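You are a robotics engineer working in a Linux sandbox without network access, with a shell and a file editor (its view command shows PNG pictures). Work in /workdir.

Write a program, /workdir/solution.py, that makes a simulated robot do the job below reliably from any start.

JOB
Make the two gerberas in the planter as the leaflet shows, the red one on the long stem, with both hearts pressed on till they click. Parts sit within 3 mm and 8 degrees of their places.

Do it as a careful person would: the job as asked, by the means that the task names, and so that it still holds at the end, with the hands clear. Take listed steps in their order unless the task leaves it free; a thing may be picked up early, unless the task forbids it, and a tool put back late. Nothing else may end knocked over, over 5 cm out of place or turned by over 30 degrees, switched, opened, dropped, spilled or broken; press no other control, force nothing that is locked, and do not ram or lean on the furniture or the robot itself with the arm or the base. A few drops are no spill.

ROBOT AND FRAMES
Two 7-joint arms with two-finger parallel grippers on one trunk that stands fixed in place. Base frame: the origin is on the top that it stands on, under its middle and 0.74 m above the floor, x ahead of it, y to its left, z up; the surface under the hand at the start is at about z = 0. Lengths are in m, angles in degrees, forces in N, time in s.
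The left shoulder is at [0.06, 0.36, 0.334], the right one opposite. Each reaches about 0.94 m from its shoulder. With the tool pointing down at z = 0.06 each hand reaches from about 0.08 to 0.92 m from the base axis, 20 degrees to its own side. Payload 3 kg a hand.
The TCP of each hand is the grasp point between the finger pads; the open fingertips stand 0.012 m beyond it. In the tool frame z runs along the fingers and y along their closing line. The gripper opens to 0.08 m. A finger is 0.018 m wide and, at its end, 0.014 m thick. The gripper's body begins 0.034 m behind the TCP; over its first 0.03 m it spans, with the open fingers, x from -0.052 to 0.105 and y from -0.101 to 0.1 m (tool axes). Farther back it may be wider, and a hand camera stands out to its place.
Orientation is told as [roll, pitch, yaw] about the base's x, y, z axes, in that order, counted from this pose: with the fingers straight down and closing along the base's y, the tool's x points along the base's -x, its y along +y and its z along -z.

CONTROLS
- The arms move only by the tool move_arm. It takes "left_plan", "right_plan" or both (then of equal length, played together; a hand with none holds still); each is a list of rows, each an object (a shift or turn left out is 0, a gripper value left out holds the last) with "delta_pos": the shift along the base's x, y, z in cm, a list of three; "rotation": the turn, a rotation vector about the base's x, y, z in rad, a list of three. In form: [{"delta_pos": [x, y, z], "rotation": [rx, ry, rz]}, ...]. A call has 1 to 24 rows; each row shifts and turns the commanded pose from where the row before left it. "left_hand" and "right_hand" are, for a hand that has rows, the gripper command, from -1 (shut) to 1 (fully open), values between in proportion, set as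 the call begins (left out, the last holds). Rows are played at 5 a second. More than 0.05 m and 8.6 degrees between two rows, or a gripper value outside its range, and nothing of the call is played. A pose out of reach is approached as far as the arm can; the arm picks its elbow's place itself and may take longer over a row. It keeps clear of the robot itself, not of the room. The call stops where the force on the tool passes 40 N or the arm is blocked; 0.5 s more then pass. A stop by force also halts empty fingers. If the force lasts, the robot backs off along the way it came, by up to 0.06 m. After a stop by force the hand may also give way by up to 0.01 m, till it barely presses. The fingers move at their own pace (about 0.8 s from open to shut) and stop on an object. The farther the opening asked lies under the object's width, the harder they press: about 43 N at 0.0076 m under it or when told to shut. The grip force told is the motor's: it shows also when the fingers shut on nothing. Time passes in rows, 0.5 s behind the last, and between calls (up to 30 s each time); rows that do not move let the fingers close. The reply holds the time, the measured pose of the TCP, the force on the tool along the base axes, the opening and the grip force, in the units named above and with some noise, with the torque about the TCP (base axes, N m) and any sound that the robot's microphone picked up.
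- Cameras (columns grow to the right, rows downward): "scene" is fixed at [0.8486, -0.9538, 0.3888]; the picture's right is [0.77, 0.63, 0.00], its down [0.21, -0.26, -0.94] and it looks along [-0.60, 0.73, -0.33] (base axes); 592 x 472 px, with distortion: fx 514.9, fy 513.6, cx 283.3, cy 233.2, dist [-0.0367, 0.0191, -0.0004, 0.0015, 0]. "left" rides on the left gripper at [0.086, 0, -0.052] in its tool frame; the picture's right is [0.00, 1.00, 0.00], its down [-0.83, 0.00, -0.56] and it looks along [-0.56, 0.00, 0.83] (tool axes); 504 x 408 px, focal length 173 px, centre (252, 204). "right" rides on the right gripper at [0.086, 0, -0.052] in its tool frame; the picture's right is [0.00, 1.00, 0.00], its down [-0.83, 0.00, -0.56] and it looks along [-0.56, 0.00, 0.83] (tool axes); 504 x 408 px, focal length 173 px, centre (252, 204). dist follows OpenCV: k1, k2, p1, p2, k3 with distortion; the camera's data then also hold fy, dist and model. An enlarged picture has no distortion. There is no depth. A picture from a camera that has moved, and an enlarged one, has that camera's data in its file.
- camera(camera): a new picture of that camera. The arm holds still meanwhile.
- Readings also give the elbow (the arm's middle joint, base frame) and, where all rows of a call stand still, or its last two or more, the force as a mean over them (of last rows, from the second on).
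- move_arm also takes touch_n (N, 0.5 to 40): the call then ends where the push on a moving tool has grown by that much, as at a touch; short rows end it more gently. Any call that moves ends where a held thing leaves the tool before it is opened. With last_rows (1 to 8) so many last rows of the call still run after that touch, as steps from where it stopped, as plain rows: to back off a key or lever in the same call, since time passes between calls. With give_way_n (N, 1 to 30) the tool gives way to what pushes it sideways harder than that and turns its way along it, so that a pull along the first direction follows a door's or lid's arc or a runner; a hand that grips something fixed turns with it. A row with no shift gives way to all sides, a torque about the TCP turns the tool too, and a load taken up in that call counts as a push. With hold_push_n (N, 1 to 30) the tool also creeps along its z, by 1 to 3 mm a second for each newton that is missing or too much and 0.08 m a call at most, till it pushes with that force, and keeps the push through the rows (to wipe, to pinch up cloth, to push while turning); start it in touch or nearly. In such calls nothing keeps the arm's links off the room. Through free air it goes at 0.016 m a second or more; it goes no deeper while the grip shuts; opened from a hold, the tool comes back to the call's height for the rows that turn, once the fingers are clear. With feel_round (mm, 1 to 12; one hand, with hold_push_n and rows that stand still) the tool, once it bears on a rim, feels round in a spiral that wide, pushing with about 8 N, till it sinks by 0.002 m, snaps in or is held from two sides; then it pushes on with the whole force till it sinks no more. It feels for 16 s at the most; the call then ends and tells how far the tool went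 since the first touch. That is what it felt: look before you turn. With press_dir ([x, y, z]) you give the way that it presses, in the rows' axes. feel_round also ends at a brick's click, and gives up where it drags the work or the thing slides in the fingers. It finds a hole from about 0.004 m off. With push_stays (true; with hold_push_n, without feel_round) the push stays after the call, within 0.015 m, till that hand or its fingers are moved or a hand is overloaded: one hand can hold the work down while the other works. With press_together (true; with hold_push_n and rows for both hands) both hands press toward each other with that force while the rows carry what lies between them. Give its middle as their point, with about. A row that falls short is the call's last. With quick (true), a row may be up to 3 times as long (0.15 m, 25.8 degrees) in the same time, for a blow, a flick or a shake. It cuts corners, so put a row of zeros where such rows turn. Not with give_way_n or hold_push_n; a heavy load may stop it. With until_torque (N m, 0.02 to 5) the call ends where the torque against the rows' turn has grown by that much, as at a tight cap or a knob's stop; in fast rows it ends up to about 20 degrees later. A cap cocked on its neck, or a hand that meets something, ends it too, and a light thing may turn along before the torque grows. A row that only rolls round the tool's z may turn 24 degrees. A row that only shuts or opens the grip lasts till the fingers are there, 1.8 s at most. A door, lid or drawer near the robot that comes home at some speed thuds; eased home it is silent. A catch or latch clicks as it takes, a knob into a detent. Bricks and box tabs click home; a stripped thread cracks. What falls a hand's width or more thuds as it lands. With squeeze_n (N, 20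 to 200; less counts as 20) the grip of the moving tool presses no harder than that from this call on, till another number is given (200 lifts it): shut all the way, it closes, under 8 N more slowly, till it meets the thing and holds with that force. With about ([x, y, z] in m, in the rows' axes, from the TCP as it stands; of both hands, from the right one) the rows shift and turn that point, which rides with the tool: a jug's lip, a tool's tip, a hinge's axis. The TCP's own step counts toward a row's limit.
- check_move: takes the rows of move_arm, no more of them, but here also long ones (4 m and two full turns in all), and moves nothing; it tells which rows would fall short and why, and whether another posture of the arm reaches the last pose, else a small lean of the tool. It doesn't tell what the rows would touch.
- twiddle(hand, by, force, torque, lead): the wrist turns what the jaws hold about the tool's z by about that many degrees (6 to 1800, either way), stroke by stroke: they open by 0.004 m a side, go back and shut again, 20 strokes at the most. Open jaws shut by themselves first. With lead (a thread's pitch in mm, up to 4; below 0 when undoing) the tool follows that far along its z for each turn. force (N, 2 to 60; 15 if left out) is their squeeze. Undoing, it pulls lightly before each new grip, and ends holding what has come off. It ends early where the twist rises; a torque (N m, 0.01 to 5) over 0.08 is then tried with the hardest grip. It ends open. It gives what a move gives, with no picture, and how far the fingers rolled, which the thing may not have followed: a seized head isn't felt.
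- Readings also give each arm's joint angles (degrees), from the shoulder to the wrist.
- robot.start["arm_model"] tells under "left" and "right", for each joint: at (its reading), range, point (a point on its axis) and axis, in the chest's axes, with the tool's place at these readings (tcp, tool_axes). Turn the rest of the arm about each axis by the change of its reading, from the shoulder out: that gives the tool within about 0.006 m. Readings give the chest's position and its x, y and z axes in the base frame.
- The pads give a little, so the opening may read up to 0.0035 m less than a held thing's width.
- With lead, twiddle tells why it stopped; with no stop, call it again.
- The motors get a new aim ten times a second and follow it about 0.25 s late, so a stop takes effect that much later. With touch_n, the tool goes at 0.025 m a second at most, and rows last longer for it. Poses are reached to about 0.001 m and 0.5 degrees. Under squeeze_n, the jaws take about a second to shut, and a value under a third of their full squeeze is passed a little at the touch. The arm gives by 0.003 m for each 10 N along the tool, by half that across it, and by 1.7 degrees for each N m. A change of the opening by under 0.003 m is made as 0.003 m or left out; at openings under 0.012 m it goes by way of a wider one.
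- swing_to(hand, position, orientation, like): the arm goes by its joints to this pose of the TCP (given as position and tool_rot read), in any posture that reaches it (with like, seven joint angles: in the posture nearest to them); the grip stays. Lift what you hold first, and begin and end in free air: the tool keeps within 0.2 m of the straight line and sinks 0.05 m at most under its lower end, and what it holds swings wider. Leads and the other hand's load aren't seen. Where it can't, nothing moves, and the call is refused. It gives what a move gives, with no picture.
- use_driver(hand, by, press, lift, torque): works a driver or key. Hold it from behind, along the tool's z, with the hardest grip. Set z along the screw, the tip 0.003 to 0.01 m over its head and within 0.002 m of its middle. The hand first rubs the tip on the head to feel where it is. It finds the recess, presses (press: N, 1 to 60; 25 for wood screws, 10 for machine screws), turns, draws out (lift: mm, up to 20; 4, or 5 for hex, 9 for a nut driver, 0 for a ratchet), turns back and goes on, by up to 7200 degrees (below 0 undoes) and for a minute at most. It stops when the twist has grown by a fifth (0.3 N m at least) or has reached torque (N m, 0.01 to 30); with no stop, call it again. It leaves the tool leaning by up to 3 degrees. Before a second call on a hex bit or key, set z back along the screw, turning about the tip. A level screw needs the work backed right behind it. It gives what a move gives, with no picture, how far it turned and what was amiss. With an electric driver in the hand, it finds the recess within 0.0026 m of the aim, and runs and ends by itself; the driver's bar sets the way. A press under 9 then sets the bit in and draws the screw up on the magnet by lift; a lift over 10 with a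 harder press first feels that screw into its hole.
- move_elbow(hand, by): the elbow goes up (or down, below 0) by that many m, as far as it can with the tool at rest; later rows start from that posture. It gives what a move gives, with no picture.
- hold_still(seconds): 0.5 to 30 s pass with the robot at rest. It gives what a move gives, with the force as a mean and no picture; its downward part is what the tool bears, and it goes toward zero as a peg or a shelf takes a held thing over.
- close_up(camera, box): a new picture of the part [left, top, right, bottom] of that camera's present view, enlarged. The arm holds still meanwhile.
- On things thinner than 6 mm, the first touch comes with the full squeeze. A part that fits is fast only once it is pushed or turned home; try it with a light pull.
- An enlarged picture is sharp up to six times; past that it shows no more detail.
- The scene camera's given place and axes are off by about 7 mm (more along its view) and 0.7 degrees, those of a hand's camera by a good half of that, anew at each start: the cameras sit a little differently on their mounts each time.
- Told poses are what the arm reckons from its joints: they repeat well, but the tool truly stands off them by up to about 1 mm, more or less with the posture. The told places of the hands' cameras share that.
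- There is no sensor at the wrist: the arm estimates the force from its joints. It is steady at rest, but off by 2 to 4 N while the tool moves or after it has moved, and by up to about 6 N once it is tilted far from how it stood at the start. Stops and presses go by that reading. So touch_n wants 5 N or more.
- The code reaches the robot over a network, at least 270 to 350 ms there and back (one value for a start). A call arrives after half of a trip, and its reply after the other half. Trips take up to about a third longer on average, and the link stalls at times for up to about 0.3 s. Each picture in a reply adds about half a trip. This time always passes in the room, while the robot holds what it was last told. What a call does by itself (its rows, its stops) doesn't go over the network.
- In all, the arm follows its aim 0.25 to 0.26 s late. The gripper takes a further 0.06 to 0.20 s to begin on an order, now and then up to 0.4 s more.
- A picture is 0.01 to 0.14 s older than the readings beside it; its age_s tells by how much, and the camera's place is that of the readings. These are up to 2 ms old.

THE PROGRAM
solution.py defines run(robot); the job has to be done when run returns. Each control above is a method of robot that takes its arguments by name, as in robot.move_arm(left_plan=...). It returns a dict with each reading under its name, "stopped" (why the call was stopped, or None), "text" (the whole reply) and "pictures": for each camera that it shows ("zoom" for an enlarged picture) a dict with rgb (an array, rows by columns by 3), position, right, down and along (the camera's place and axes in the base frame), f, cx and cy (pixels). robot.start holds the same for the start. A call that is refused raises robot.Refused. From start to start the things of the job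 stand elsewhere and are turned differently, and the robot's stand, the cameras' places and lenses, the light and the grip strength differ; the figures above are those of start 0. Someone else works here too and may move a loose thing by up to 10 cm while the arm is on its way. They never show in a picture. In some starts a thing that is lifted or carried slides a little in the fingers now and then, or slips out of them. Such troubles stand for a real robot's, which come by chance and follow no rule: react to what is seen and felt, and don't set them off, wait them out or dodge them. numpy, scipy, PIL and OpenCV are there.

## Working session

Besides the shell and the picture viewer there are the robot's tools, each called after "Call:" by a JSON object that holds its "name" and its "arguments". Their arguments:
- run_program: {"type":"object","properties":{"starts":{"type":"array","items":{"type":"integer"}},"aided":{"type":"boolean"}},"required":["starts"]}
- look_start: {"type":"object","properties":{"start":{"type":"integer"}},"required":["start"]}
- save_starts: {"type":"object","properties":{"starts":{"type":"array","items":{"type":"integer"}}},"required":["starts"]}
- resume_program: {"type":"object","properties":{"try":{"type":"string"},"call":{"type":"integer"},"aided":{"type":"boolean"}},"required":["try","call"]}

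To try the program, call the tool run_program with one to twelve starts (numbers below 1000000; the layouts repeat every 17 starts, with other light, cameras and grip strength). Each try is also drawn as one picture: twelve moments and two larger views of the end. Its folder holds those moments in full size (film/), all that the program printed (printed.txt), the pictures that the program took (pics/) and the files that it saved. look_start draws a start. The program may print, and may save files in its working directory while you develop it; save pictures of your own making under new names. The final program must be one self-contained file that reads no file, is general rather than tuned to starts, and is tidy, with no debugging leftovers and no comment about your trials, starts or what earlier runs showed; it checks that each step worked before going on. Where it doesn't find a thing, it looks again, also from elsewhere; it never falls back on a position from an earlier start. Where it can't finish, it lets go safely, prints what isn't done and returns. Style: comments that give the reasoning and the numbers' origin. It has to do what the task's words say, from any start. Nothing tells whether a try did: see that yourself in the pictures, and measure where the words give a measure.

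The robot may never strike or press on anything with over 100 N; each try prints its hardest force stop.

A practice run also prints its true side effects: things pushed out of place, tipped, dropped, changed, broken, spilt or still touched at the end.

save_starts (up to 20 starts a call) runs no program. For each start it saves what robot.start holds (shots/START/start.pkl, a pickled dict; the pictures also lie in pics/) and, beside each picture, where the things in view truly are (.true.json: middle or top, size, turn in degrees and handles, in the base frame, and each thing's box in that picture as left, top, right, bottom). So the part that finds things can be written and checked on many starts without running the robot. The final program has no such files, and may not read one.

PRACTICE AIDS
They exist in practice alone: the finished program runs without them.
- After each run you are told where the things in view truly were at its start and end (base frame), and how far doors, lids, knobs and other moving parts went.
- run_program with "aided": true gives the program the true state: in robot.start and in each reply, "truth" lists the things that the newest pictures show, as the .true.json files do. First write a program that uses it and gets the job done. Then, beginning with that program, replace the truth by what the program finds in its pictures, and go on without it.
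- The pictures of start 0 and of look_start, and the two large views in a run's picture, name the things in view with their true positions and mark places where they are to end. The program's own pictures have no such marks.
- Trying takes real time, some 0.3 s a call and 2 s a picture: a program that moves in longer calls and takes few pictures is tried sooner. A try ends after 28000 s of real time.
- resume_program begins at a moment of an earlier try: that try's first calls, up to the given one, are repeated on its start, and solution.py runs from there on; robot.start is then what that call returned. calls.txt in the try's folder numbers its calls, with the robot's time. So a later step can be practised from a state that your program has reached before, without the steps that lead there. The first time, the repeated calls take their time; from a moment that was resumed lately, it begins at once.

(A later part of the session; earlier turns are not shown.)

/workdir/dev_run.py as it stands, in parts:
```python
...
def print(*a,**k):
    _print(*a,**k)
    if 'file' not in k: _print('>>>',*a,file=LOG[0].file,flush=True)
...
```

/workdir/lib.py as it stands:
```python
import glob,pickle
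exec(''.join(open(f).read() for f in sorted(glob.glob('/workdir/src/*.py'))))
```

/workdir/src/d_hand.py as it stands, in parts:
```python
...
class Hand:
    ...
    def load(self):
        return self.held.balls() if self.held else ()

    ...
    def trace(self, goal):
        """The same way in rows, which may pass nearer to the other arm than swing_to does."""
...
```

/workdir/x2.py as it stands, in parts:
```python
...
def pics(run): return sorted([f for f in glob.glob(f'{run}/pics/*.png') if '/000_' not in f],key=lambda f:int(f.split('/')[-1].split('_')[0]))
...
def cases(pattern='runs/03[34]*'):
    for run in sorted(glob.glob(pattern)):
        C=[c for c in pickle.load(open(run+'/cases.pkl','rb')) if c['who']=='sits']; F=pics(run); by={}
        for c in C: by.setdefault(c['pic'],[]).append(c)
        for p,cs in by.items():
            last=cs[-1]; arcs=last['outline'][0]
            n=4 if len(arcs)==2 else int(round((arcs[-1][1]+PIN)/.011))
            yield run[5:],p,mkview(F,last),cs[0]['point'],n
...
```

View /workdir/m1.png

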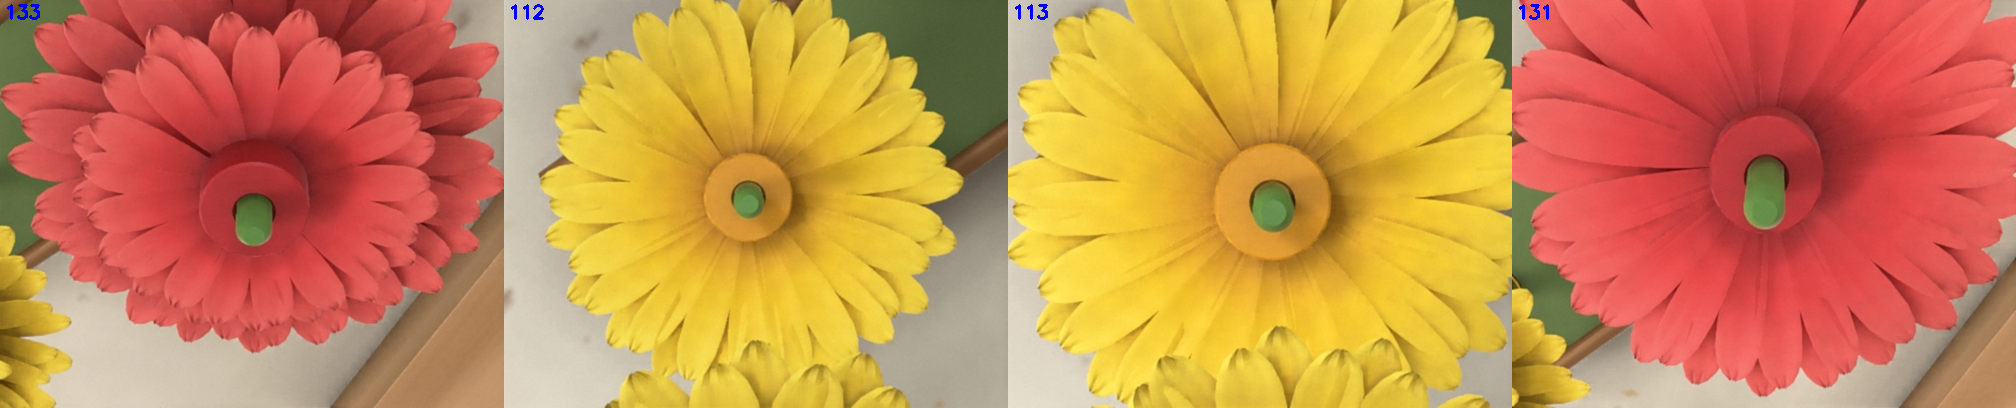

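```bash
cd /workdir && cat > x3.py <<'EOF'
from x2 import *
import json,re
d=[]
for run in sorted(glob.glob('runs/034*')):
    C=pickle.load(open(run+'/cases.pkl','rb')); F=pics(run); by={}
    for c in C:
        J=json.load(open(F[c['pic']-1][:-4]+'.json')); 
        if not d: print(J)
        ax=np.column_stack([J['right'],J['down'],J['along']]); hand=round(np.degrees(np.arccos((np.trace(ax.T@c['axes'])-1)/2)),1)
        off=(np.array(J['position'])-c['eye'])@ax; by.setdefault(hand,[]).append((off,c['pic'],c['who'])); d.append(1)
    for h,L in by.items():
        m=np.median([l[0] for l in L],axis=0); e=[(round(np.linalg.norm(l[0]-m)*1000,1),l[1],l[2]) for l in L]
        print(run[-3:],h,len(L),(m*1000).round(1),sorted(e)[-3:])
EOF
python3 x3.py 2>&1 | sed 's/np.float64//g'
```

```text
/workdir/x3.py:9: RuntimeWarning: invalid value encountered in arccos
  ax=np.column_stack([J['right'],J['down'],J['along']]); hand=round(np.degrees(np.arccos((np.trace(ax.T@c['axes'])-1)/2)),1)
{'position': [0.3624, 0.0029, 0.2941], 'right': [-0.7219, -0.692, 0.0005], 'down': [-0.5729, 0.5982, 0.5603], 'along': [-0.3882, 0.4042, -0.8283], 'f': 1037.3, 'cx': 255.0, 'cy': 526.8, 'age_s': 0.031}
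126 nan 1 [ 0.2  0.8 -0.6] [((0.0), 18, 'calibrate')]
126 0.8 12 [ 3.2  1.6 -4.1] [((1.7), 32, 'measure'), ((4.3), 19, 'calibrate'), ((7.0), 119, 'sighted')]
126 0.5 11 [ 2.   1.6 -4.4] [((4.4), 20, 'calibrate'), ((7.4), 101, 'measure'), ((7.7), 107, 'sighted')]
126 0.7 10 [ 2.6  1.8 -4.1] [((1.5), 51, 'measure'), ((4.7), 21, 'calibrate'), ((7.3), 121, 'measure')]
126 nan 1 [-1.3 -0.  -1. ] [((0.0), 22, 'calibrate')]
126 nan 1 [-1.3  0.3 -1.2] [((0.0), 23, 'calibrate')]
126 0.6 9 [ 3.2  1.4 -4.3] [((4.7), 24, 'calibrate'), ((7.3), 120, 'sighted'), ((7.4), 118, 'measure')]
126 0.4 5 [ 2.7 -1.1 -0.1] [((3.1), 103, 'sighted'), ((5.2), 91, 'sighted'), ((5.7), 56, 'sits')]
126 nan 1 [-0.5 -1.2  0.4] [((0.0), 26, 'calibrate')]
126 nan 1 [ 0.  -0.2  0.5] [((0.0), 27, 'calibrate')]
126 nan 1 [-0.8 -0.6  0.4] [((0.0), 28, 'calibrate')]
126 nan 1 [-0.4 -0.2  0.4] [((0.0), 29, 'calibrate')]
126 nan 1 [-0.1 -0.2  1. ] [((0.0), 30, 'calibrate')]
126 nan 1 [-0.4 -0.3  0.7] [((0.0), 31, 'calibrate')]
126 0.3 2 [ 2.4  1.9 -4.2] [((0.4), 33, 'measure'), ((0.4), 113, 'measure')]
126 nan 1 [ 1.8  2.2 -4.1] [((0.0), 35, 'sighted')]
126 nan 1 [ 2.8  2.6 -3.4] [((0.0), 39, 'measure')]
126 0.1 3 [ 3.1  1.4 -4.5] [((0.0), 72, 'sits'), ((0.0), 72, 'sits'), ((2.1), 43, 'sits')]
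126 nan 1 [ 2.2  2.5 -3.1] [((0.0), 44, 'measure')]
126 nan 1 [ 2.4  2.8 -3.9] [((0.0), 45, 'measure')]
126 0.9 3 [ 2.7  1.2 -4.5] [((0.0), 95, 'sighted'), ((0.2), 96, 'sighted'), ((2.1), 46, 'sighted')]
126 1.0 3 [ 2.3  2.4 -4.1] [((0.7), 47, 'sighted'), ((0.7), 60, 'sighted'), ((1.4), 111, 'sighted')]
126 nan 1 [ 1.8  2.4 -4. ] [((0.0), 59, 'sighted')]
126 nan 1 [ 3.5  1.3 -4.3] [((0.0), 62, 'measure')]
126 nan 1 [ 3.2  1.8 -4.1] [((0.0), 65, 'measure')]
126 1.1 1 [ 3.1  1.3 -4.6] [((0.0), 66, 'measure')]
126 nan 1 [ 3.2  1.4 -4.4] [((0.0), 67, 'sighted')]
126 nan 1 [ 3.1  1.4 -4.3] [((0.0), 68, 'sighted')]
126 nan 1 [ 3.1  1.5 -4.7] [((0.0), 70, 'measure')]
126 nan 1 [ 3.2  1.5 -4.3] [((0.0), 71, 'sighted')]
126 nan 1 [ 5.5 -2.6  0.9] [((0.0), 73, 'measure')]
126 nan 1 [ 5.1 -2.7  0.8] [((0.0), 74, 'measure')]
126 nan 1 [ 5.4 -2.6  1.2] [((0.0), 75, 'sighted')]
126 nan 1 [ 5.3 -2.7  1.2] [((0.0), 76, 'sighted')]
126 nan 1 [ 3.   1.9 -4.8] [((0.0), 77, 'measure')]
126 nan 1 [ 3.2  1.6 -4.2] [((0.0), 78, 'measure')]
126 0.2 1 [ 1.9  2.  -4.6] [((0.0), 82, 'measure')]
126 nan 1 [ 2.5  1.5 -4.4] [((0.0), 85, 'measure')]
126 nan 1 [ 2.7  1.3 -4.8] [((0.0), 90, 'measure')]
126 1.2 1 [ 3.6  1.  -4.1] [((0.0), 98, 'measure')]
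126 nan 1 [ 3.4  1.4 -4.6] [((0.0), 99, 'sighted')]
126 nan 1 [ 5.2 -2.9  1. ] [((0.0), 102, 'measure')]
126 nan 1 [ 5.3 -2.7  1. ] [((0.0), 104, 'sighted')]
126 nan 1 [ 5.  -2.8  1.2] [((0.0), 105, 'measure')]
126 nan 1 [ 5.1 -2.6  0.9] [((0.0), 106, 'measure')]
126 nan 1 [ 4.7 -2.7  1.1] [((0.0), 108, 'sits')]
126 nan 1 [ 4.7 -2.7  1.1] [((0.0), 108, 'sits')]
126 nan 1 [ 3.4  1.5 -4.5] [((0.0), 109, 'measure')]
126 nan 1 [ 3.2  1.2 -4.6] [((0.0), 116, 'sits')]
126 nan 1 [ 3.2  1.2 -4.6] [((0.0), 116, 'sits')]
126 nan 1 [ 4.7 -2.3  0.9] [((0.0), 117, 'measure')]
126 nan 1 [ 4.8 -3.   1.1] [((0.0), 122, 'measure')]
126 nan 1 [ 4.8 -2.7  1.3] [((0.0), 124, 'sits')]
126 nan 1 [ 4.8 -2.7  1.3] [((0.0), 124, 'sits')]
127 nan 1 [-0.5  0.9 -0.5] [((0.0), 18, 'calibrate')]
127 nan 1 [ 0.5 -0.4 -1.1] [((0.0), 19, 'calibrate')]
127 1.0 4 [-1.2  0.9  0.7] [((2.1), 64, 'sighted'), ((2.5), 78, 'measure'), ((10.5), 119, 'sighted')]
127 0.4 5 [-1.6  1.4  1.5] [((1.0), 74, 'measure'), ((1.3), 77, 'sighted'), ((3.3), 21, 'calibrate')]
127 0.6 8 [-1.7 -0.8 -9.6] [((8.3), 22, 'calibrate'), ((12.0), 133, 'measure'), ((12.1), 88, 'sighted')]
127 nan 1 [-0.5 -0.2 -1.1] [((0.0), 23, 'calibrate')]
127 0.1 2 [-1.   1.5  0.2] [((2.3), 24, 'calibrate'), ((2.3), 84, 'sighted')]
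127 nan 1 [-0.2 -0.5  0.9] [((0.0), 25, 'calibrate')]
127 nan 1 [ 0.6 -0.6  0.2] [((0.0), 26, 'calibrate')]
127 nan 1 [-0.3 -1.   0.1] [((0.0), 27, 'calibrate')]
127 nan 1 [-0.4 -0.9 -0. ] [((0.0), 28, 'calibrate')]
127 nan 1 [-0.4 -0.7 -0.1] [((0.0), 29, 'calibrate')]
127 nan 1 [-0.4 -1.2 -0. ] [((0.0), 30, 'calibrate')]
127 nan 1 [-0.  -1.   0.4] [((0.0), 31, 'calibrate')]
127 0.5 9 [-1.7  1.7  1.5] [((11.4), 127, 'sighted'), ((11.6), 72, 'sighted'), ((11.8), 121, 'measure')]
127 nan 1 [-2.2  1.6  1.3] [((0.0), 34, 'sighted')]
127 nan 1 [-2.2  1.5  1.3] [((0.0), 35, 'sighted')]
127 nan 1 [-2.2  1.4  1.7] [((0.0), 39, 'measure')]
127 0.7 10 [-1.6  1.6  1.5] [((11.3), 123, 'sits'), ((11.6), 67, 'measure'), ((11.6), 71, 'measure')]
127 nan 1 [-2.2  2.2  1.7] [((0.0), 44, 'sits')]
127 0.9 3 [-1.7  1.7  2. ] [((0.1), 45, 'measure'), ((0.9), 61, 'sighted'), ((12.1), 69, 'sighted')]
127 1.1 10 [-1.7  1.6  2. ] [((0.8), 89, 'sits'), ((0.8), 89, 'sits'), ((1.4), 136, 'measure')]
127 nan 1 [-1.8  1.6  1.5] [((0.0), 47, 'sighted')]
127 nan 1 [-1.6  1.5  1.7] [((0.0), 52, 'measure')]
127 1.2 2 [-1.7  2.4  2.2] [((0.3), 58, 'measure'), ((0.3), 62, 'measure')]
127 0.8 5 [-1.4  2.4  1.7] [((1.0), 60, 'sighted'), ((11.6), 118, 'sighted'), ((11.8), 97, 'measure')]
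127 nan 1 [-1.6  2.3  2.1] [((0.0), 63, 'measure')]
127 nan 1 [-2.6 -0.1 -9.3] [((0.0), 66, 'measure')]
127 0.2 2 [-1.6  0.4 -4.1] [((5.9), 68, 'sighted'), ((5.9), 92, 'sighted')]
127 nan 1 [-1.3  2.4  2.1] [((0.0), 79, 'measure')]
127 nan 1 [-1.8  2.2  2.3] [((0.0), 80, 'sighted')]
127 nan 1 [-1.8  2.3  2.3] [((0.0), 82, 'measure')]
127 nan 1 [-1.3  2.3  1.9] [((0.0), 83, 'measure')]
127 nan 1 [-1.6  2.3  2.3] [((0.0), 85, 'sighted')]
127 nan 1 [-1.1  2.   2.3] [((0.0), 86, 'measure')]
127 nan 1 [-1.7  2.1  2.2] [((0.0), 87, 'measure')]
127 nan 1 [-1.7  2.2  2. ] [((0.0), 90, 'measure')]
127 nan 1 [-1.3  1.4  1.9] [((0.0), 91, 'sighted')]
127 nan 1 [-1.8  1.4  1.5] [((0.0), 94, 'measure')]
127 nan 1 [-1.9  1.4  1.9] [((0.0), 95, 'sighted')]
127 nan 1 [-1.8 -0.9 -9.8] [((0.0), 98, 'measure')]
127 nan 1 [-0.8 -0.2 -9.8] [((0.0), 117, 'measure')]
127 nan 1 [-1.1 -0.7 -9.9] [((0.0), 120, 'measure')]
127 0.3 2 [-1.5 -0.7 -9.6] [((0.4), 122, 'sighted'), ((0.4), 125, 'measure')]
127 nan 1 [-2.1 -0.9 -9.7] [((0.0), 126, 'sighted')]
127 nan 1 [ -1.9  -1.  -10.1] [((0.0), 128, 'measure')]
127 nan 1 [-1.9 -1.  -9.8] [((0.0), 130, 'sighted')]
127 nan 1 [-1.7 -1.2 -9.3] [((0.0), 131, 'sits')]
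127 nan 1 [-1.7 -1.2 -9.3] [((0.0), 131, 'sits')]
127 nan 1 [-1.8  1.7  1.7] [((0.0), 132, 'measure')]
128 0.4 8 [-1.1  1.5 -1.4] [((4.4), 87, 'measure'), ((4.9), 99, 'sits'), ((4.9), 99, 'sits')]
128 0.7 6 [ 1.9  0.1 -0. ] [((2.1), 58, 'sighted'), ((2.4), 25, 'calibrate'), ((2.5), 23, 'calibrate')]
128 nan 1 [-0.4 -0.1 -2.2] [((0.0), 19, 'calibrate')]
128 nan 1 [-0.6 -0.6 -1.3] [((0.0), 20, 'calibrate')]
128 nan 1 [-0.2 -0.2 -1.7] [((0.0), 21, 'calibrate')]
128 nan 1 [-0.5 -0.7 -1.8] [((0.0), 22, 'calibrate')]
128 nan 1 [ 0.8 -0.4  0.1] [((0.0), 24, 'calibrate')]
128 0.5 8 [1.2 1.1 0.1] [((4.3), 71, 'measure'), ((4.8), 107, 'sits'), ((4.8), 107, 'sits')]
128 1.0 2 [ 1.5 -0.3  0.4] [((2.7), 27, 'calibrate'), ((2.7), 77, 'sighted')]
128 nan 1 [-0.6 -0.9  0.2] [((0.0), 28, 'calibrate')]
128 nan 1 [-0.3 -0.7  0.6] [((0.0), 29, 'calibrate')]
128 nan 1 [-1.  -0.7  0.5] [((0.0), 30, 'calibrate')]
128 1.3 1 [3.  0.4 0.3] [((0.0), 32, 'measure')]
128 0.8 6 [3.1 1.2 0.4] [((1.6), 110, 'sighted'), ((6.0), 134, 'sighted'), ((6.5), 106, 'sighted')]
128 0.9 2 [ 0.5  1.4 -1.5] [((3.2), 34, 'sighted'), ((3.2), 114, 'measure')]
128 nan 1 [2.9 1.3 0.4] [((0.0), 38, 'measure')]
128 0.6 9 [3.1 1.  0.8] [((0.7), 65, 'sighted'), ((1.1), 95, 'sighted'), ((1.7), 109, 'sighted')]
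128 nan 1 [3.3 0.9 0.3] [((0.0), 43, 'measure')]
128 nan 1 [3.1 0.5 0.1] [((0.0), 44, 'measure')]
128 0.2 4 [ 3.1  0.7 -0.1] [((0.4), 45, 'sighted'), ((0.7), 55, 'sits'), ((1.1), 57, 'measure')]
128 nan 1 [3.2 0.8 0.3] [((0.0), 46, 'sighted')]
128 nan 1 [3.6 0.8 0.1] [((0.0), 51, 'measure')]
128 nan 1 [4.4 0.3 0.2] [((0.0), 59, 'sighted')]
128 nan 1 [ 3.4  0.6 -0.1] [((0.0), 60, 'measure')]
128 nan 1 [2.8 1.3 0.3] [((0.0), 61, 'sighted')]
128 nan 1 [2.6 1.5 0.8] [((0.0), 66, 'sighted')]
128 nan 1 [2.8 1.3 0.7] [((0.0), 68, 'measure')]
128 nan 1 [-2.   3.1 -1.6] [((0.0), 72, 'measure')]
128 nan 1 [-2.2  3.1 -1.7] [((0.0), 73, 'sighted')]
128 nan 1 [-2.2  3.2 -1.8] [((0.0), 74, 'sighted')]
128 nan 1 [ 4.4  0.4 -0.2] [((0.0), 75, 'measure')]
128 nan 1 [4.5 0.3 0.4] [((0.0), 76, 'measure')]
128 1.2 1 [ 4.2  0.6 -0.1] [((0.0), 78, 'sighted')]
128 nan 1 [4.3 0.4 0.4] [((0.0), 79, 'measure')]
128 nan 1 [ 4.4  0.1 -0.3] [((0.0), 80, 'measure')]
128 nan 1 [ 3.9  0.7 -0.2] [((0.0), 81, 'sighted')]
128 nan 1 [4.4 0.3 0.3] [((0.0), 82, 'sits')]
128 nan 1 [4.4 0.3 0.3] [((0.0), 82, 'sits')]
128 nan 1 [3.1 1.4 0.8] [((0.0), 83, 'measure')]
128 nan 1 [3.1 1.3 0.8] [((0.0), 84, 'sighted')]
128 nan 1 [3.1 1.3 0.7] [((0.0), 85, 'sighted')]
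128 nan 1 [2.9 1.4 0.8] [((0.0), 86, 'measure')]
128 nan 1 [3.3 0.9 0.8] [((0.0), 89, 'sits')]
128 nan 1 [3.3 0.9 0.8] [((0.0), 89, 'sits')]
128 nan 1 [-2.6  2.8 -3. ] [((0.0), 90, 'measure')]
128 nan 1 [-2.4  2.3 -2.9] [((0.0), 91, 'sighted')]
128 0.1 1 [-2.4  2.3 -2.8] [((0.0), 92, 'sighted')]
128 nan 1 [3.8 0.4 0.3] [((0.0), 93, 'measure')]
128 nan 1 [ 3.4  0.6 -0.1] [((0.0), 94, 'measure')]
128 nan 1 [3.6 0.1 0.1] [((0.0), 96, 'sighted')]
128 nan 1 [3.2 1.1 0. ] [((0.0), 97, 'measure')]
128 nan 1 [-2.7  3.1 -2.3] [((0.0), 100, 'measure')]
128 nan 1 [-2.7  2.9 -2.4] [((0.0), 101, 'measure')]
128 0.3 3 [-1.5  3.  -1.6] [((0.0), 139, 'sits'), ((0.0), 139, 'sits'), ((1.2), 102, 'sighted')]
128 nan 1 [-2.7  3.1 -1.9] [((0.0), 103, 'sighted')]
128 nan 1 [-2.6  2.4 -3. ] [((0.0), 104, 'measure')]
128 nan 1 [-2.1  2.5 -2.8] [((0.0), 105, 'measure')]
128 nan 1 [4.7 0.8 0.3] [((0.0), 108, 'measure')]
128 nan 1 [3.  0.6 0.3] [((0.0), 111, 'measure')]
128 nan 1 [3.5 0.9 0.8] [((0.0), 113, 'sits')]
128 nan 1 [3.5 0.9 0.8] [((0.0), 113, 'sits')]
128 nan 1 [-1.8  3.3 -2.4] [((0.0), 136, 'measure')]
128 nan 1 [-1.7  3.5 -1.9] [((0.0), 138, 'sighted')]
129 0.5 10 [ 0.5 -4.1 11.5] [((15.6), 147, 'measure'), ((16.2), 157, 'sits'), ((16.2), 157, 'sits')]
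129 nan 1 [-0.9  0.2 -1.2] [((0.0), 19, 'calibrate')]
129 0.2 3 [ 0.4 -4.  11.6] [((0.5), 129, 'measure'), ((0.9), 160, 'sighted'), ((13.2), 20, 'calibrate')]
129 nan 1 [ 0.9  0.2 -1.2] [((0.0), 21, 'calibrate')]
129 nan 1 [ 0.7  0.9 -0.8] [((0.0), 22, 'calibrate')]
129 nan 1 [ 0.9  0.5 -0.7] [((0.0), 23, 'calibrate')]
129 nan 1 [ 0.8  0.8 -0.7] [((0.0), 24, 'calibrate')]
129 nan 1 [-0.6 -1.   2.5] [((0.0), 25, 'calibrate')]
129 0.1 2 [-0.1 -2.4  7.5] [((5.2), 26, 'calibrate'), ((5.2), 65, 'measure')]
129 nan 1 [ 0.3 -1.2  2.7] [((0.0), 27, 'calibrate')]
129 nan 1 [ 0.3 -1.4  2.6] [((0.0), 28, 'calibrate')]
129 0.4 6 [ 0.5 -4.1 12.1] [((0.6), 77, 'sits'), ((10.1), 29, 'calibrate'), ((16.1), 143, 'measure')]
129 nan 1 [-0.8 -0.9  2.4] [((0.0), 45, 'calibrate')]
129 nan 1 [ 0.4 -0.5  3.2] [((0.0), 46, 'calibrate')]
129 nan 1 [ 0.1 -1.3  2.6] [((0.0), 47, 'calibrate')]
129 nan 1 [ 0.4 -1.1  2.9] [((0.0), 48, 'calibrate')]
129 nan 1 [ 0.  -1.3  2. ] [((0.0), 49, 'calibrate')]
129 nan 1 [ 0.6 -0.9  2.3] [((0.0), 50, 'calibrate')]
129 nan 1 [ 0.  -1.1  2.9] [((0.0), 51, 'calibrate')]
129 nan 1 [ 0.2 -4.8 12. ] [((0.0), 52, 'measure')]
129 nan 1 [ 0.8 -4.9 11.6] [((0.0), 53, 'measure')]
129 nan 1 [ 0.5 -4.7 11.9] [((0.0), 54, 'sighted')]
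129 nan 1 [ 0.5 -4.7 11.9] [((0.0), 55, 'sighted')]
129 nan 1 [ 0.7 -4.3 12.1] [((0.0), 59, 'measure')]
129 0.3 5 [ 0.7 -4.8 11.9] [((0.4), 107, 'sits'), ((0.4), 107, 'sits'), ((16.8), 153, 'sighted')]
129 nan 1 [ 0.6 -4.7 11.4] [((0.0), 67, 'sighted')]
129 nan 1 [ 0.6 -4.8 11.6] [((0.0), 68, 'sighted')]
129 0.6 10 [ 0.4 -4.4 11.8] [((0.8), 119, 'sighted'), ((16.1), 142, 'sighted'), ((16.9), 152, 'sighted')]
129 nan 1 [ 0.2 -5.1 11.5] [((0.0), 80, 'sighted')]
129 nan 1 [ 0.3 -5.  11.6] [((0.0), 81, 'sighted')]
129 nan 1 [ 0.6 -3.9 12.2] [((0.0), 100, 'measure')]
129 1.0 4 [ 0.6 -4.  11.9] [((0.3), 163, 'measure'), ((0.4), 133, 'measure'), ((16.1), 146, 'sighted')]
129 nan 1 [ 0.2 -4.3 11.9] [((0.0), 102, 'sighted')]
129 nan 1 [ 0.2 -4.4 12. ] [((0.0), 103, 'sighted')]
129 nan 1 [ 0.3 -4.9 11.8] [((0.0), 104, 'measure')]
129 nan 1 [ 0.6 -4.7 11.2] [((0.0), 105, 'measure')]
129 nan 1 [ 0.4 -5.4 11.9] [((0.0), 108, 'measure')]
129 0.7 4 [ 2.  -4.   4.1] [((8.2), 109, 'measure'), ((8.4), 145, 'sighted'), ((8.6), 134, 'sighted')]
129 nan 1 [ 0.1 -5.1 11.6] [((0.0), 110, 'sighted')]
129 nan 1 [ 0.  -5.  11.4] [((0.0), 111, 'sighted')]
129 nan 1 [ 0.4 -4.3 12.1] [((0.0), 112, 'measure')]
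129 nan 1 [ 0.3 -4.1 12. ] [((0.0), 113, 'measure')]
129 nan 1 [-0.  -4.3 12.3] [((0.0), 114, 'sighted')]
129 nan 1 [ 0.4 -4.2 12.1] [((0.0), 115, 'sits')]
129 nan 1 [ 0.4 -4.2 12.1] [((0.0), 115, 'sits')]
129 nan 1 [ 0.3 -4.5 11.6] [((0.0), 116, 'measure')]
129 0.8 7 [ 0.3 -4.2 11.8] [((1.1), 118, 'sighted'), ((15.8), 140, 'measure'), ((16.1), 148, 'measure')]
129 nan 1 [ 0.6 -5.  11.6] [((0.0), 120, 'measure')]
129 nan 1 [ 0.4 -4.9 11.9] [((0.0), 122, 'sighted')]
129 nan 1 [ 0.5 -5.2 12. ] [((0.0), 123, 'sits')]
129 nan 1 [ 0.5 -5.2 12. ] [((0.0), 123, 'sits')]
129 0.9 2 [-0.1 -4.6 12.4] [((0.1), 124, 'measure'), ((0.1), 135, 'sighted')]
129 nan 1 [-0.2 -4.  12. ] [((0.0), 130, 'sighted')]
129 nan 1 [ 0.1 -3.8 11.7] [((0.0), 132, 'measure')]
129 nan 1 [ 0.2 -3.9 11.9] [((0.0), 137, 'measure')]
129 nan 1 [ 0.2 -3.9 12. ] [((0.0), 138, 'sighted')]
129 nan 1 [ 2.2 -2.2 -4. ] [((0.0), 141, 'sighted')]
129 nan 1 [ 3.8 -1.5 -3.7] [((0.0), 144, 'measure')]
129 nan 1 [ 3.8 -1.4 -3.5] [((0.0), 149, 'sighted')]
129 nan 1 [ 3.7 -1.7 -3.1] [((0.0), 150, 'sits')]
129 nan 1 [ 3.7 -1.7 -3.1] [((0.0), 150, 'sits')]
129 nan 1 [ 4.1 -2.3 -4.3] [((0.0), 151, 'measure')]
129 nan 1 [ 3.4 -2.4 -4.5] [((0.0), 154, 'measure')]
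129 nan 1 [ 3.5 -3.  -4.1] [((0.0), 155, 'measure')]
129 nan 1 [ 0.8 -5.  11.3] [((0.0), 158, 'measure')]
129 nan 1 [ 0.5 -4.7 11.6] [((0.0), 159, 'measure')]
129 nan 1 [ 0.4 -4.8 11.6] [((0.0), 161, 'sighted')]
129 nan 1 [ 0.9 -4.5 11.9] [((0.0), 164, 'sighted')]
130 nan 1 [ 0.5  0.8 -0.8] [((0.0), 18, 'calibrate')]
130 nan 1 [ 0.9 -0.4 -1.3] [((0.0), 19, 'calibrate')]
130 0.6 6 [ 0.4 -0.   0.4] [((2.2), 20, 'calibrate'), ((7.7), 66, 'sighted'), ((7.8), 67, 'sighted')]
130 0.4 7 [-0.9  3.8  5. ] [((4.7), 110, 'sighted'), ((6.9), 21, 'calibrate'), ((6.9), 25, 'calibrate')]
130 nan 1 [-0.4  0.1 -1. ] [((0.0), 22, 'calibrate')]
130 0.3 4 [3.1 5.  4.7] [((0.1), 99, 'sits'), ((0.2), 94, 'sighted'), ((8.8), 24, 'calibrate')]
130 nan 1 [ 0.5 -1.1  0.2] [((0.0), 27, 'calibrate')]
130 nan 1 [ 0.5 -0.9  0.2] [((0.0), 28, 'calibrate')]
130 0.5 7 [0.6 3.3 4.7] [((3.5), 71, 'sits'), ((3.5), 131, 'measure'), ((6.2), 30, 'calibrate')]
< truncated lines 248-334 >
...104, 'sighted')]
131 nan 1 [-1.9  0.5 -6.4] [((0.0), 108, 'sits')]
131 nan 1 [-1.9  0.5 -6.4] [((0.0), 108, 'sits')]
131 nan 1 [-2.1  0.9 -6. ] [((0.0), 109, 'measure')]
131 nan 1 [-2.1  0.5 -5.5] [((0.0), 110, 'measure')]
131 nan 1 [-2.7  0.6 -5.9] [((0.0), 115, 'sighted')]
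131 nan 1 [-2.6  0.8 -5.8] [((0.0), 116, 'sits')]
131 nan 1 [-2.6  0.8 -5.8] [((0.0), 116, 'sits')]
131 nan 1 [ 4.7 -0.5  7. ] [((0.0), 119, 'sighted')]
131 nan 1 [ 4.8 -0.6  6.9] [((0.0), 120, 'sighted')]
131 nan 1 [ 5.2 -0.8  6.6] [((0.0), 121, 'measure')]
131 nan 1 [ 5.1 -1.2  6.7] [((0.0), 122, 'measure')]
131 nan 1 [ 5.  -1.2  6.8] [((0.0), 123, 'sighted')]
131 nan 1 [ 5.1 -1.   6.8] [((0.0), 124, 'sits')]
131 nan 1 [ 5.1 -1.   6.8] [((0.0), 124, 'sits')]
132 nan 1 [-0.6  1.1 -1. ] [((0.0), 18, 'calibrate')]
132 nan 1 [ 1.   0.3 -1. ] [((0.0), 19, 'calibrate')]
132 nan 1 [-0.2 -0.6 -1.4] [((0.0), 20, 'calibrate')]
132 nan 1 [-0.5 -1.3 -1.3] [((0.0), 21, 'calibrate')]
132 nan 1 [-0.9 -0.4 -1.3] [((0.0), 22, 'calibrate')]
132 nan 1 [-0.2 -0.1 -1.4] [((0.0), 23, 'calibrate')]
132 0.1 2 [ 3.1 -0.2 -0.3] [((3.4), 24, 'calibrate'), ((3.4), 69, 'sighted')]
132 0.6 9 [-0.9 -1.5 -4.4] [((5.4), 25, 'calibrate'), ((8.8), 106, 'measure'), ((9.3), 115, 'sighted')]
132 nan 1 [-0.5 -0.9  0.3] [((0.0), 27, 'calibrate')]
132 nan 1 [-0.5 -0.7  0.3] [((0.0), 28, 'calibrate')]
132 nan 1 [-0.5 -0.8  0.2] [((0.0), 29, 'calibrate')]
132 nan 1 [-0.5 -1.   0.2] [((0.0), 30, 'calibrate')]
132 0.7 8 [ 5.9 -0.5  0.3] [((6.6), 31, 'calibrate'), ((8.9), 33, 'measure'), ((9.3), 90, 'measure')]
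132 0.2 5 [ 6.3 -0.2  0.3] [((0.7), 72, 'sighted'), ((0.8), 58, 'measure'), ((8.9), 32, 'measure')]
132 nan 1 [-1.1 -2.5 -4.9] [((0.0), 34, 'sighted')]
132 nan 1 [-1.  -2.3 -4.9] [((0.0), 35, 'sighted')]
132 0.8 2 [-0.9 -2.2 -5.2] [((0.3), 39, 'measure'), ((0.3), 48, 'sighted')]
132 nan 1 [-1.1 -2.7 -5. ] [((0.0), 40, 'measure')]
132 nan 1 [-1.3 -2.4 -4.5] [((0.0), 44, 'sits')]
132 0.3 7 [ 6.1 -0.9  0.5] [((8.5), 45, 'measure'), ((9.1), 53, 'measure'), ((9.5), 75, 'measure')]
132 0.4 7 [ 6.  -0.6  0.2] [((8.5), 78, 'measure'), ((8.9), 88, 'sighted'), ((9.1), 46, 'measure')]
132 nan 1 [-0.8 -2.4 -4.9] [((0.0), 52, 'measure')]
132 0.9 2 [ 6.5 -0.8  0.5] [((0.4), 59, 'measure'), ((0.4), 110, 'measure')]
132 nan 1 [ 6.1 -0.2  0.7] [((0.0), 60, 'sighted')]
132 nan 1 [ 6.  -0.2  0.8] [((0.0), 61, 'sighted')]
132 nan 1 [6.1 0.4 0.7] [((0.0), 62, 'measure')]
132 0.5 4 [-1.7 -1.7 -4.4] [((0.4), 95, 'sighted'), ((0.5), 93, 'measure'), ((9.5), 63, 'measure')]
132 nan 1 [6.1 0.2 0.7] [((0.0), 64, 'sighted')]
132 nan 1 [ 6.2 -0.   0.9] [((0.0), 67, 'measure')]
132 nan 1 [ 6.3 -0.   1. ] [((0.0), 68, 'sighted')]
132 nan 1 [ 6.4 -0.2  0.7] [((0.0), 71, 'measure')]
132 nan 1 [6.4 0.2 1. ] [((0.0), 73, 'sits')]
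132 nan 1 [6.4 0.2 1. ] [((0.0), 73, 'sits')]
132 nan 1 [-1.9 -1.6 -4.3] [((0.0), 74, 'measure')]
132 nan 1 [-2.1 -1.6 -4.2] [((0.0), 76, 'sighted')]
132 nan 1 [-1.8 -1.5 -4.5] [((0.0), 77, 'sighted')]
132 nan 1 [-1.6 -1.  -3.9] [((0.0), 79, 'measure')]
132 nan 1 [-1.8 -1.2 -3.8] [((0.0), 80, 'sighted')]
132 nan 1 [-1.4 -1.2 -3.9] [((0.0), 81, 'sits')]
132 nan 1 [-1.4 -1.2 -3.9] [((0.0), 81, 'sits')]
132 nan 1 [-1.6 -1.9 -4.5] [((0.0), 82, 'measure')]
132 nan 1 [-1.7 -1.7 -4.5] [((0.0), 83, 'measure')]
132 nan 1 [-2.  -1.4 -4.2] [((0.0), 84, 'sighted')]
132 nan 1 [-2.  -0.9 -4.1] [((0.0), 86, 'measure')]
132 nan 1 [-1.5 -1.5 -3.9] [((0.0), 89, 'sits')]
132 nan 1 [-1.5 -1.5 -3.9] [((0.0), 89, 'sits')]
132 nan 1 [-1.4 -1.8 -5.1] [((0.0), 91, 'sighted')]
132 nan 1 [-1.5 -1.9 -5. ] [((0.0), 92, 'sighted')]
132 nan 1 [-1.4 -2.2 -5.1] [((0.0), 94, 'measure')]
132 nan 1 [ 6.6 -0.8  0.6] [((0.0), 97, 'measure')]
132 nan 1 [6.1 0.4 1. ] [((0.0), 101, 'measure')]
132 nan 1 [ 6.4 -0.6 -0.2] [((0.0), 104, 'sits')]
132 nan 1 [ 6.4 -0.6 -0.2] [((0.0), 104, 'sits')]
132 nan 1 [ 6. -0.  1.] [((0.0), 107, 'sighted')]
132 nan 1 [ 6.9 -0.7  1. ] [((0.0), 111, 'sighted')]
132 nan 1 [ 6.5 -1.   0.8] [((0.0), 112, 'sits')]
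132 nan 1 [ 6.5 -1.   0.8] [((0.0), 112, 'sits')]
132 nan 1 [ 5.9 -0.4  1. ] [((0.0), 113, 'measure')]
132 nan 1 [6.2 0.  0.4] [((0.0), 114, 'measure')]
132 nan 1 [6.  0.  0.5] [((0.0), 118, 'measure')]
132 nan 1 [ 6.4 -0.2  0.7] [((0.0), 119, 'sighted')]
132 nan 1 [ 6.4 -0.3  0.6] [((0.0), 121, 'measure')]
132 nan 1 [ 6.1 -0.3  0.6] [((0.0), 122, 'measure')]
132 nan 1 [ 6.2 -0.4  0.6] [((0.0), 123, 'sighted')]
132 nan 1 [ 6.1 -0.4  0.7] [((0.0), 124, 'sits')]
132 nan 1 [ 6.1 -0.4  0.7] [((0.0), 124, 'sits')]
133 nan 1 [-1.   0.2 -1.4] [((0.0), 18, 'calibrate')]
133 nan 1 [ 0.6  0.8 -0.5] [((0.0), 19, 'calibrate')]
133 0.5 12 [-0.1  1.5  3.2] [((15.9), 120, 'sighted'), ((16.0), 135, 'measure'), ((16.1), 97, 'sighted')]
133 nan 1 [ 0.2 -0.1 -1.3] [((0.0), 21, 'calibrate')]
133 nan 1 [ 0.2 -0.8 -1.3] [((0.0), 22, 'calibrate')]
133 nan 1 [ 0.5 -0.3 -1.4] [((0.0), 23, 'calibrate')]
133 0.4 6 [  2.9   3.3 -12. ] [((0.8), 61, 'sighted'), ((1.0), 34, 'sighted'), ((11.9), 24, 'calibrate')]
133 nan 1 [-0.4 -0.3  0.2] [((0.0), 25, 'calibrate')]
133 0.1 3 [  1.8   2.4 -12.2] [((0.0), 111, 'measure'), ((1.6), 133, 'sighted'), ((13.1), 26, 'calibrate')]
133 nan 1 [-0.4 -1.   0.1] [((0.0), 27, 'calibrate')]
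133 0.9 6 [ 1.2  2.2 -6. ] [((7.0), 63, 'measure'), ((14.9), 66, 'measure'), ((14.9), 67, 'sighted')]
133 0.6 5 [-0.2  1.3 -0.7] [((9.0), 128, 'sighted'), ((12.1), 131, 'measure'), ((12.6), 115, 'measure')]
133 nan 1 [-0.5 -1.2 -0.2] [((0.0), 30, 'calibrate')]
133 0.8 8 [  2.    3.3 -12.2] [((1.5), 39, 'measure'), ((20.9), 124, 'sighted'), ((21.2), 141, 'sighted')]
133 nan 1 [  2.1   2.6 -12.7] [((0.0), 33, 'measure')]
133 0.3 4 [  2.5   3.4 -12.3] [((0.6), 132, 'sighted'), ((0.6), 136, 'sighted'), ((21.5), 68, 'sighted')]
133 nan 1 [  2.6   3.5 -12.2] [((0.0), 44, 'sits')]
133 nan 1 [  2.7   4.3 -12.1] [((0.0), 47, 'sighted')]
133 nan 1 [  2.7   4.4 -12. ] [((0.0), 48, 'sighted')]
133 nan 1 [  3.    3.8 -11.8] [((0.0), 52, 'measure')]
133 nan 1 [  3.2   3.7 -12. ] [((0.0), 53, 'measure')]
133 nan 1 [  2.7   3.7 -12. ] [((0.0), 57, 'sits')]
133 nan 1 [  2.9   4.4 -12. ] [((0.0), 58, 'measure')]
133 nan 1 [  3.    4.1 -12.1] [((0.0), 59, 'measure')]
133 1.1 1 [  3.4   3.7 -11.2] [((0.0), 62, 'measure')]
133 nan 1 [  3.1   3.6 -12.2] [((0.0), 64, 'sighted')]
133 0.7 6 [  2.2   3.6 -12.3] [((1.1), 74, 'measure'), ((20.6), 129, 'sits'), ((20.6), 129, 'sits')]
133 nan 1 [  1.6   4.2 -12.1] [((0.0), 75, 'sighted')]
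133 nan 1 [  1.6   4.3 -12. ] [((0.0), 76, 'sighted')]
133 0.2 4 [  2.8   3.7 -12.4] [((0.3), 121, 'sits'), ((0.5), 98, 'sighted'), ((0.5), 105, 'sighted')]
133 1.0 3 [  2.9   3.3 -12.1] [((0.0), 100, 'measure'), ((0.3), 107, 'measure'), ((21.3), 123, 'measure')]
133 nan 1 [  2.8   3.7 -12.1] [((0.0), 101, 'sighted')]
133 nan 1 [  2.5   3.7 -12.2] [((0.0), 102, 'sits')]
133 nan 1 [  2.5   3.7 -12.2] [((0.0), 102, 'sits')]
133 nan 1 [  2.9   3.8 -11.9] [((0.0), 103, 'measure')]
133 nan 1 [  3.    3.9 -12.1] [((0.0), 104, 'sighted')]
133 nan 1 [  3.4   4.1 -12.6] [((0.0), 106, 'measure')]
133 nan 1 [  3.    3.9 -12.3] [((0.0), 108, 'sighted')]
133 nan 1 [  2.8   3.6 -12.3] [((0.0), 109, 'sits')]
133 nan 1 [  2.8   3.6 -12.3] [((0.0), 109, 'sits')]
133 nan 1 [  1.4   2.4 -12. ] [((0.0), 110, 'measure')]
133 nan 1 [  1.3   2.5 -12.5] [((0.0), 112, 'sighted')]
133 nan 1 [  1.3   2.3 -12.2] [((0.0), 113, 'sighted')]
133 nan 1 [  3.3   3.4 -12.2] [((0.0), 114, 'measure')]
133 nan 1 [  2.4   3.9 -12.5] [((0.0), 118, 'measure')]
133 nan 1 [  2.7   3.7 -12.3] [((0.0), 119, 'measure')]
133 nan 1 [-2.   1.2  8.4] [((0.0), 122, 'measure')]
133 nan 1 [-0.6  0.9  8.6] [((0.0), 126, 'measure')]
133 nan 1 [-0.8  1.2  8.2] [((0.0), 127, 'measure')]
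133 nan 1 [  2.9   3.5 -12.1] [((0.0), 137, 'sits')]
133 nan 1 [  2.9   3.5 -12.1] [((0.0), 137, 'sits')]
133 nan 1 [-1.8  1.6  8.2] [((0.0), 138, 'measure')]
133 nan 1 [-2.   1.2  8.3] [((0.0), 139, 'measure')]
133 nan 1 [-1.8  1.4  8.8] [((0.0), 140, 'sighted')]
133 nan 1 [-1.5  1.5  8.1] [((0.0), 142, 'measure')]
133 1.2 1 [-1.4  1.3  8.3] [((0.0), 143, 'measure')]
133 nan 1 [-1.   1.3  8.3] [((0.0), 144, 'sighted')]
133 nan 1 [-1.3  1.7  8.1] [((0.0), 145, 'sits')]
133 nan 1 [-1.3  1.7  8.1] [((0.0), 145, 'sits')]
134 0.8 5 [2.3 0.3 2.9] [((1.0), 81, 'measure'), ((1.0), 83, 'sighted'), ((5.0), 18, 'calibrate')]
134 nan 1 [ 0.4  0.6 -0.8] [((0.0), 19, 'calibrate')]
134 nan 1 [ 0.2 -0.3 -1.5] [((0.0), 20, 'calibrate')]
134 nan 1 [ 0.  -0.  -1.7] [((0.0), 21, 'calibrate')]
134 0.2 3 [-0.5  3.3  9.1] [((0.0), 71, 'sits'), ((0.0), 71, 'sits'), ((11.4), 22, 'calibrate')]
134 nan 1 [ 0.5 -0.3 -1.7] [((0.0), 23, 'calibrate')]
134 nan 1 [ 0.2 -0.3 -1.1] [((0.0), 24, 'calibrate')]
134 nan 1 [-0.8 -1.2  0.4] [((0.0), 25, 'calibrate')]
134 0.3 6 [1.5 0.4 2.6] [((2.4), 26, 'calibrate'), ((2.9), 27, 'calibrate'), ((7.5), 112, 'measure')]
134 0.9 9 [1.6 0.8 3.1] [((1.5), 80, 'measure'), ((3.7), 28, 'calibrate'), ((7.9), 88, 'measure')]
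134 nan 1 [ 0.4 -1.2  0. ] [((0.0), 29, 'calibrate')]
134 0.5 7 [1.6 0.4 3.3] [((1.3), 56, 'sits'), ((3.7), 30, 'calibrate'), ((7.0), 114, 'sighted')]
134 nan 1 [ 0.5 -1.5  0.2] [((0.0), 31, 'calibrate')]
134 0.4 6 [2.7 1.1 3.1] [((0.8), 87, 'sits'), ((1.4), 97, 'sits'), ((1.4), 97, 'sits')]
134 nan 1 [2.9 1.2 3. ] [((0.0), 33, 'measure')]
134 0.7 6 [2.3 0.9 3.3] [((0.7), 95, 'measure'), ((1.3), 104, 'sighted'), ((1.5), 62, 'sighted')]
134 1.1 3 [2.8 0.7 3. ] [((0.4), 35, 'sighted'), ((0.5), 78, 'sighted'), ((0.7), 43, 'sits')]
134 0.6 7 [2.5 0.5 2.8] [((1.1), 93, 'sighted'), ((1.3), 72, 'measure'), ((1.4), 82, 'sighted')]
134 nan 1 [2.6 0.4 2.6] [((0.0), 51, 'measure')]
134 1.2 2 [2.4 0.4 2.8] [((0.3), 57, 'measure'), ((0.3), 102, 'measure')]
134 nan 1 [2.5 0.1 2.6] [((0.0), 58, 'measure')]
134 nan 1 [ 2.3 -0.1  3.5] [((0.0), 59, 'sighted')]
134 nan 1 [2.3 0.2 3.1] [((0.0), 60, 'sighted')]
134 nan 1 [1.2 0.4 3. ] [((0.0), 61, 'measure')]
134 nan 1 [-1.   3.   9.4] [((0.0), 64, 'measure')]
134 nan 1 [-1.4  3.   9.4] [((0.0), 65, 'measure')]
134 nan 1 [-1.6  3.2  9.3] [((0.0), 66, 'sighted')]
134 0.1 1 [-1.6  3.2  9.5] [((0.0), 67, 'sighted')]
134 nan 1 [-1.2  2.8  9.7] [((0.0), 68, 'measure')]
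134 nan 1 [-1.   2.5  9.3] [((0.0), 69, 'measure')]
134 nan 1 [-0.8  3.3  9.2] [((0.0), 70, 'sighted')]
134 nan 1 [2.5 1.5 3.3] [((0.0), 73, 'measure')]
134 nan 1 [3.8 1.2 4.1] [((0.0), 76, 'measure')]
134 nan 1 [2.7 1.2 3.6] [((0.0), 79, 'sits')]
134 nan 1 [2.7 1.2 3.6] [((0.0), 79, 'sits')]
134 nan 1 [3.1 0.7 3.3] [((0.0), 84, 'measure')]
134 nan 1 [2.4 1.  3.1] [((0.0), 85, 'measure')]
134 nan 1 [-0.8  3.7  9.7] [((0.0), 89, 'sighted')]
134 nan 1 [-1.   3.8  9.7] [((0.0), 90, 'sighted')]
134 nan 1 [2.8 1.1 3.3] [((0.0), 91, 'measure')]
134 1.0 2 [2.3 1.  3.4] [((0.9), 94, 'sighted'), ((0.9), 96, 'sighted')]
134 nan 1 [1.9 0.5 2.9] [((0.0), 98, 'measure')]
134 nan 1 [1.9 0.5 2.7] [((0.0), 103, 'measure')]
134 nan 1 [1.  1.3 3.2] [((0.0), 106, 'measure')]
134 nan 1 [1.1 0.4 2.6] [((0.0), 111, 'sits')]
134 nan 1 [1.1 0.4 2.6] [((0.0), 111, 'sits')]
134 nan 1 [-1.1  3.   9.1] [((0.0), 113, 'measure')]
134 nan 1 [-1.   3.1  9.4] [((0.0), 115, 'sighted')]
134 nan 1 [-1.2  3.   9.5] [((0.0), 116, 'measure')]
134 nan 1 [-0.9  2.6  9.5] [((0.0), 117, 'measure')]
134 nan 1 [-0.7  2.7  9.4] [((0.0), 118, 'sighted')]
134 nan 1 [-0.6  2.5  9.4] [((0.0), 119, 'sits')]
134 nan 1 [-0.6  2.5  9.4] [((0.0), 119, 'sits')]
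135 0.1 6 [-0.1  2.  -7.9] [((1.8), 84, 'sits'), ((1.8), 84, 'sits'), ((6.5), 17, 'calibrate')]
135 0.5 5 [ 0.  2. -7.] [((1.1), 47, 'sighted'), ((6.0), 18, 'calibrate'), ((6.4), 94, 'sighted')]
135 nan 1 [-0.7  0.8 -1. ] [((0.0), 19, 'calibrate')]
135 nan 1 [-1.2  1.  -1. ] [((0.0), 20, 'calibrate')]
135 0.0 2 [-0.3  1.4 -4. ] [((3.3), 21, 'calibrate'), ((3.3), 38, 'measure')]
135 nan 1 [-0.8  0.7 -0.8] [((0.0), 22, 'calibrate')]
135 0.4 6 [-0.6  2.5 -7.5] [((0.7), 112, 'measure'), ((1.3), 80, 'sighted'), ((7.1), 23, 'calibrate')]
135 0.8 5 [-4.7  3.6 -5.7] [((0.5), 92, 'sits'), ((4.7), 74, 'sighted'), ((8.3), 24, 'calibrate')]
135 nan 1 [-0.5 -0.3  0.9] [((0.0), 25, 'calibrate')]
135 0.2 3 [ 0.8 -0.8  0.3] [((0.1), 26, 'calibrate'), ((0.1), 30, 'calibrate'), ((9.7), 90, 'measure')]
135 0.7 6 [-1.   2.7 -7.3] [((0.6), 108, 'measure'), ((4.9), 93, 'measure'), ((8.5), 27, 'calibrate')]
135 0.3 6 [-0.6  1.4 -7.4] [((1.2), 110, 'sits'), ((7.8), 28, 'calibrate'), ((8.0), 29, 'calibrate')]
135 nan 1 [ 0.2  1.8 -7.9] [((0.0), 31, 'measure')]
135 1.1 1 [-0.2  1.9 -7.6] [((0.0), 32, 'measure')]
135 nan 1 [-0.1  2.4 -7.8] [((0.0), 34, 'sighted')]
135 nan 1 [ 0.1  2.  -7.7] [((0.0), 39, 'measure')]
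135 nan 1 [-0.5  1.2 -7.6] [((0.0), 44, 'measure')]
135 nan 1 [-0.4  2.  -8.1] [((0.0), 45, 'measure')]
135 nan 1 [-1.3  2.1 -7.7] [((0.0), 51, 'measure')]
135 nan 1 [-1.6  2.2 -6.8] [((0.0), 55, 'sits')]
135 nan 1 [-1.1  1.9 -8.3] [((0.0), 56, 'measure')]
135 nan 1 [-1.1  2.6 -7.2] [((0.0), 57, 'sighted')]
135 nan 1 [-1.   2.7 -7.1] [((0.0), 58, 'sighted')]
135 nan 1 [-0.7  2.4 -7.4] [((0.0), 59, 'measure')]
135 nan 1 [-1.   2.1 -6.7] [((0.0), 60, 'measure')]
135 nan 1 [-1.   2.2 -7. ] [((0.0), 61, 'sighted')]
135 nan 1 [-0.7  2.3 -6.9] [((0.0), 62, 'sits')]
135 nan 1 [-0.7  2.3 -6.9] [((0.0), 62, 'sits')]
135 nan 1 [ 0.2  2.  -7.8] [((0.0), 64, 'measure')]
135 nan 1 [-0.2  2.3 -7.5] [((0.0), 66, 'sighted')]
135 nan 1 [-0.3  2.8 -7.5] [((0.0), 67, 'measure')]
135 nan 1 [-0.2  2.6 -7.8] [((0.0), 68, 'measure')]
135 nan 1 [-0.4  2.5 -7. ] [((0.0), 69, 'sighted')]
135 nan 1 [-0.1  2.5 -7.2] [((0.0), 70, 'sits')]
135 nan 1 [-0.1  2.5 -7.2] [((0.0), 70, 'sits')]
135 nan 1 [-0.6  2.2 -7.4] [((0.0), 72, 'measure')]
135 0.6 6 [-0.8  2.5 -7.7] [((0.7), 100, 'measure'), ((0.8), 96, 'measure'), ((1.0), 115, 'measure')]
135 nan 1 [-1.4  2.6 -7.9] [((0.0), 75, 'measure')]
135 nan 1 [-1.4  1.4 -7.8] [((0.0), 81, 'sighted')]
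135 nan 1 [-1.4  1.7 -7.5] [((0.0), 82, 'measure')]
135 nan 1 [-1.4  1.6 -7.9] [((0.0), 83, 'sighted')]
135 nan 1 [-6.1  2.9 -6. ] [((0.0), 85, 'measure')]
135 nan 1 [-5.9  3.5 -6. ] [((0.0), 86, 'measure')]
135 nan 1 [-6.   3.4 -6.1] [((0.0), 87, 'sighted')]
135 nan 1 [-6.1  3.4 -6.1] [((0.0), 88, 'sighted')]
135 nan 1 [-4.7  3.7 -6.1] [((0.0), 89, 'measure')]
135 nan 1 [-5.7  3.7 -5.8] [((0.0), 95, 'sighted')]
135 nan 1 [-0.8  2.6 -7.3] [((0.0), 97, 'measure')]
135 nan 1 [-1.9  1.6 -7.5] [((0.0), 101, 'sighted')]
135 nan 1 [-1.4  2.3 -7.2] [((0.0), 102, 'sits')]
135 nan 1 [-1.4  2.3 -7.2] [((0.0), 102, 'sits')]
135 nan 1 [-0.1  2.6 -7.6] [((0.0), 103, 'measure')]
135 nan 1 [-0.3  2.6 -7.3] [((0.0), 104, 'measure')]
135 0.9 2 [-0.3  2.4 -7.5] [((0.3), 105, 'sighted'), ((0.3), 117, 'sighted')]
135 nan 1 [-0.5  2.6 -7.4] [((0.0), 106, 'sighted')]
135 1.0 2 [-0.8  2.4 -7.8] [((1.0), 109, 'sighted'), ((1.0), 114, 'sighted')]
135 nan 1 [ 0.1  2.3 -7.5] [((0.0), 113, 'sighted')]
135 nan 1 [-0.   2.4 -7.7] [((0.0), 116, 'measure')]
135 nan 1 [ 0.2  2.7 -8.3] [((0.0), 118, 'sits')]
135 nan 1 [ 0.2  2.7 -8.3] [((0.0), 118, 'sits')]
```

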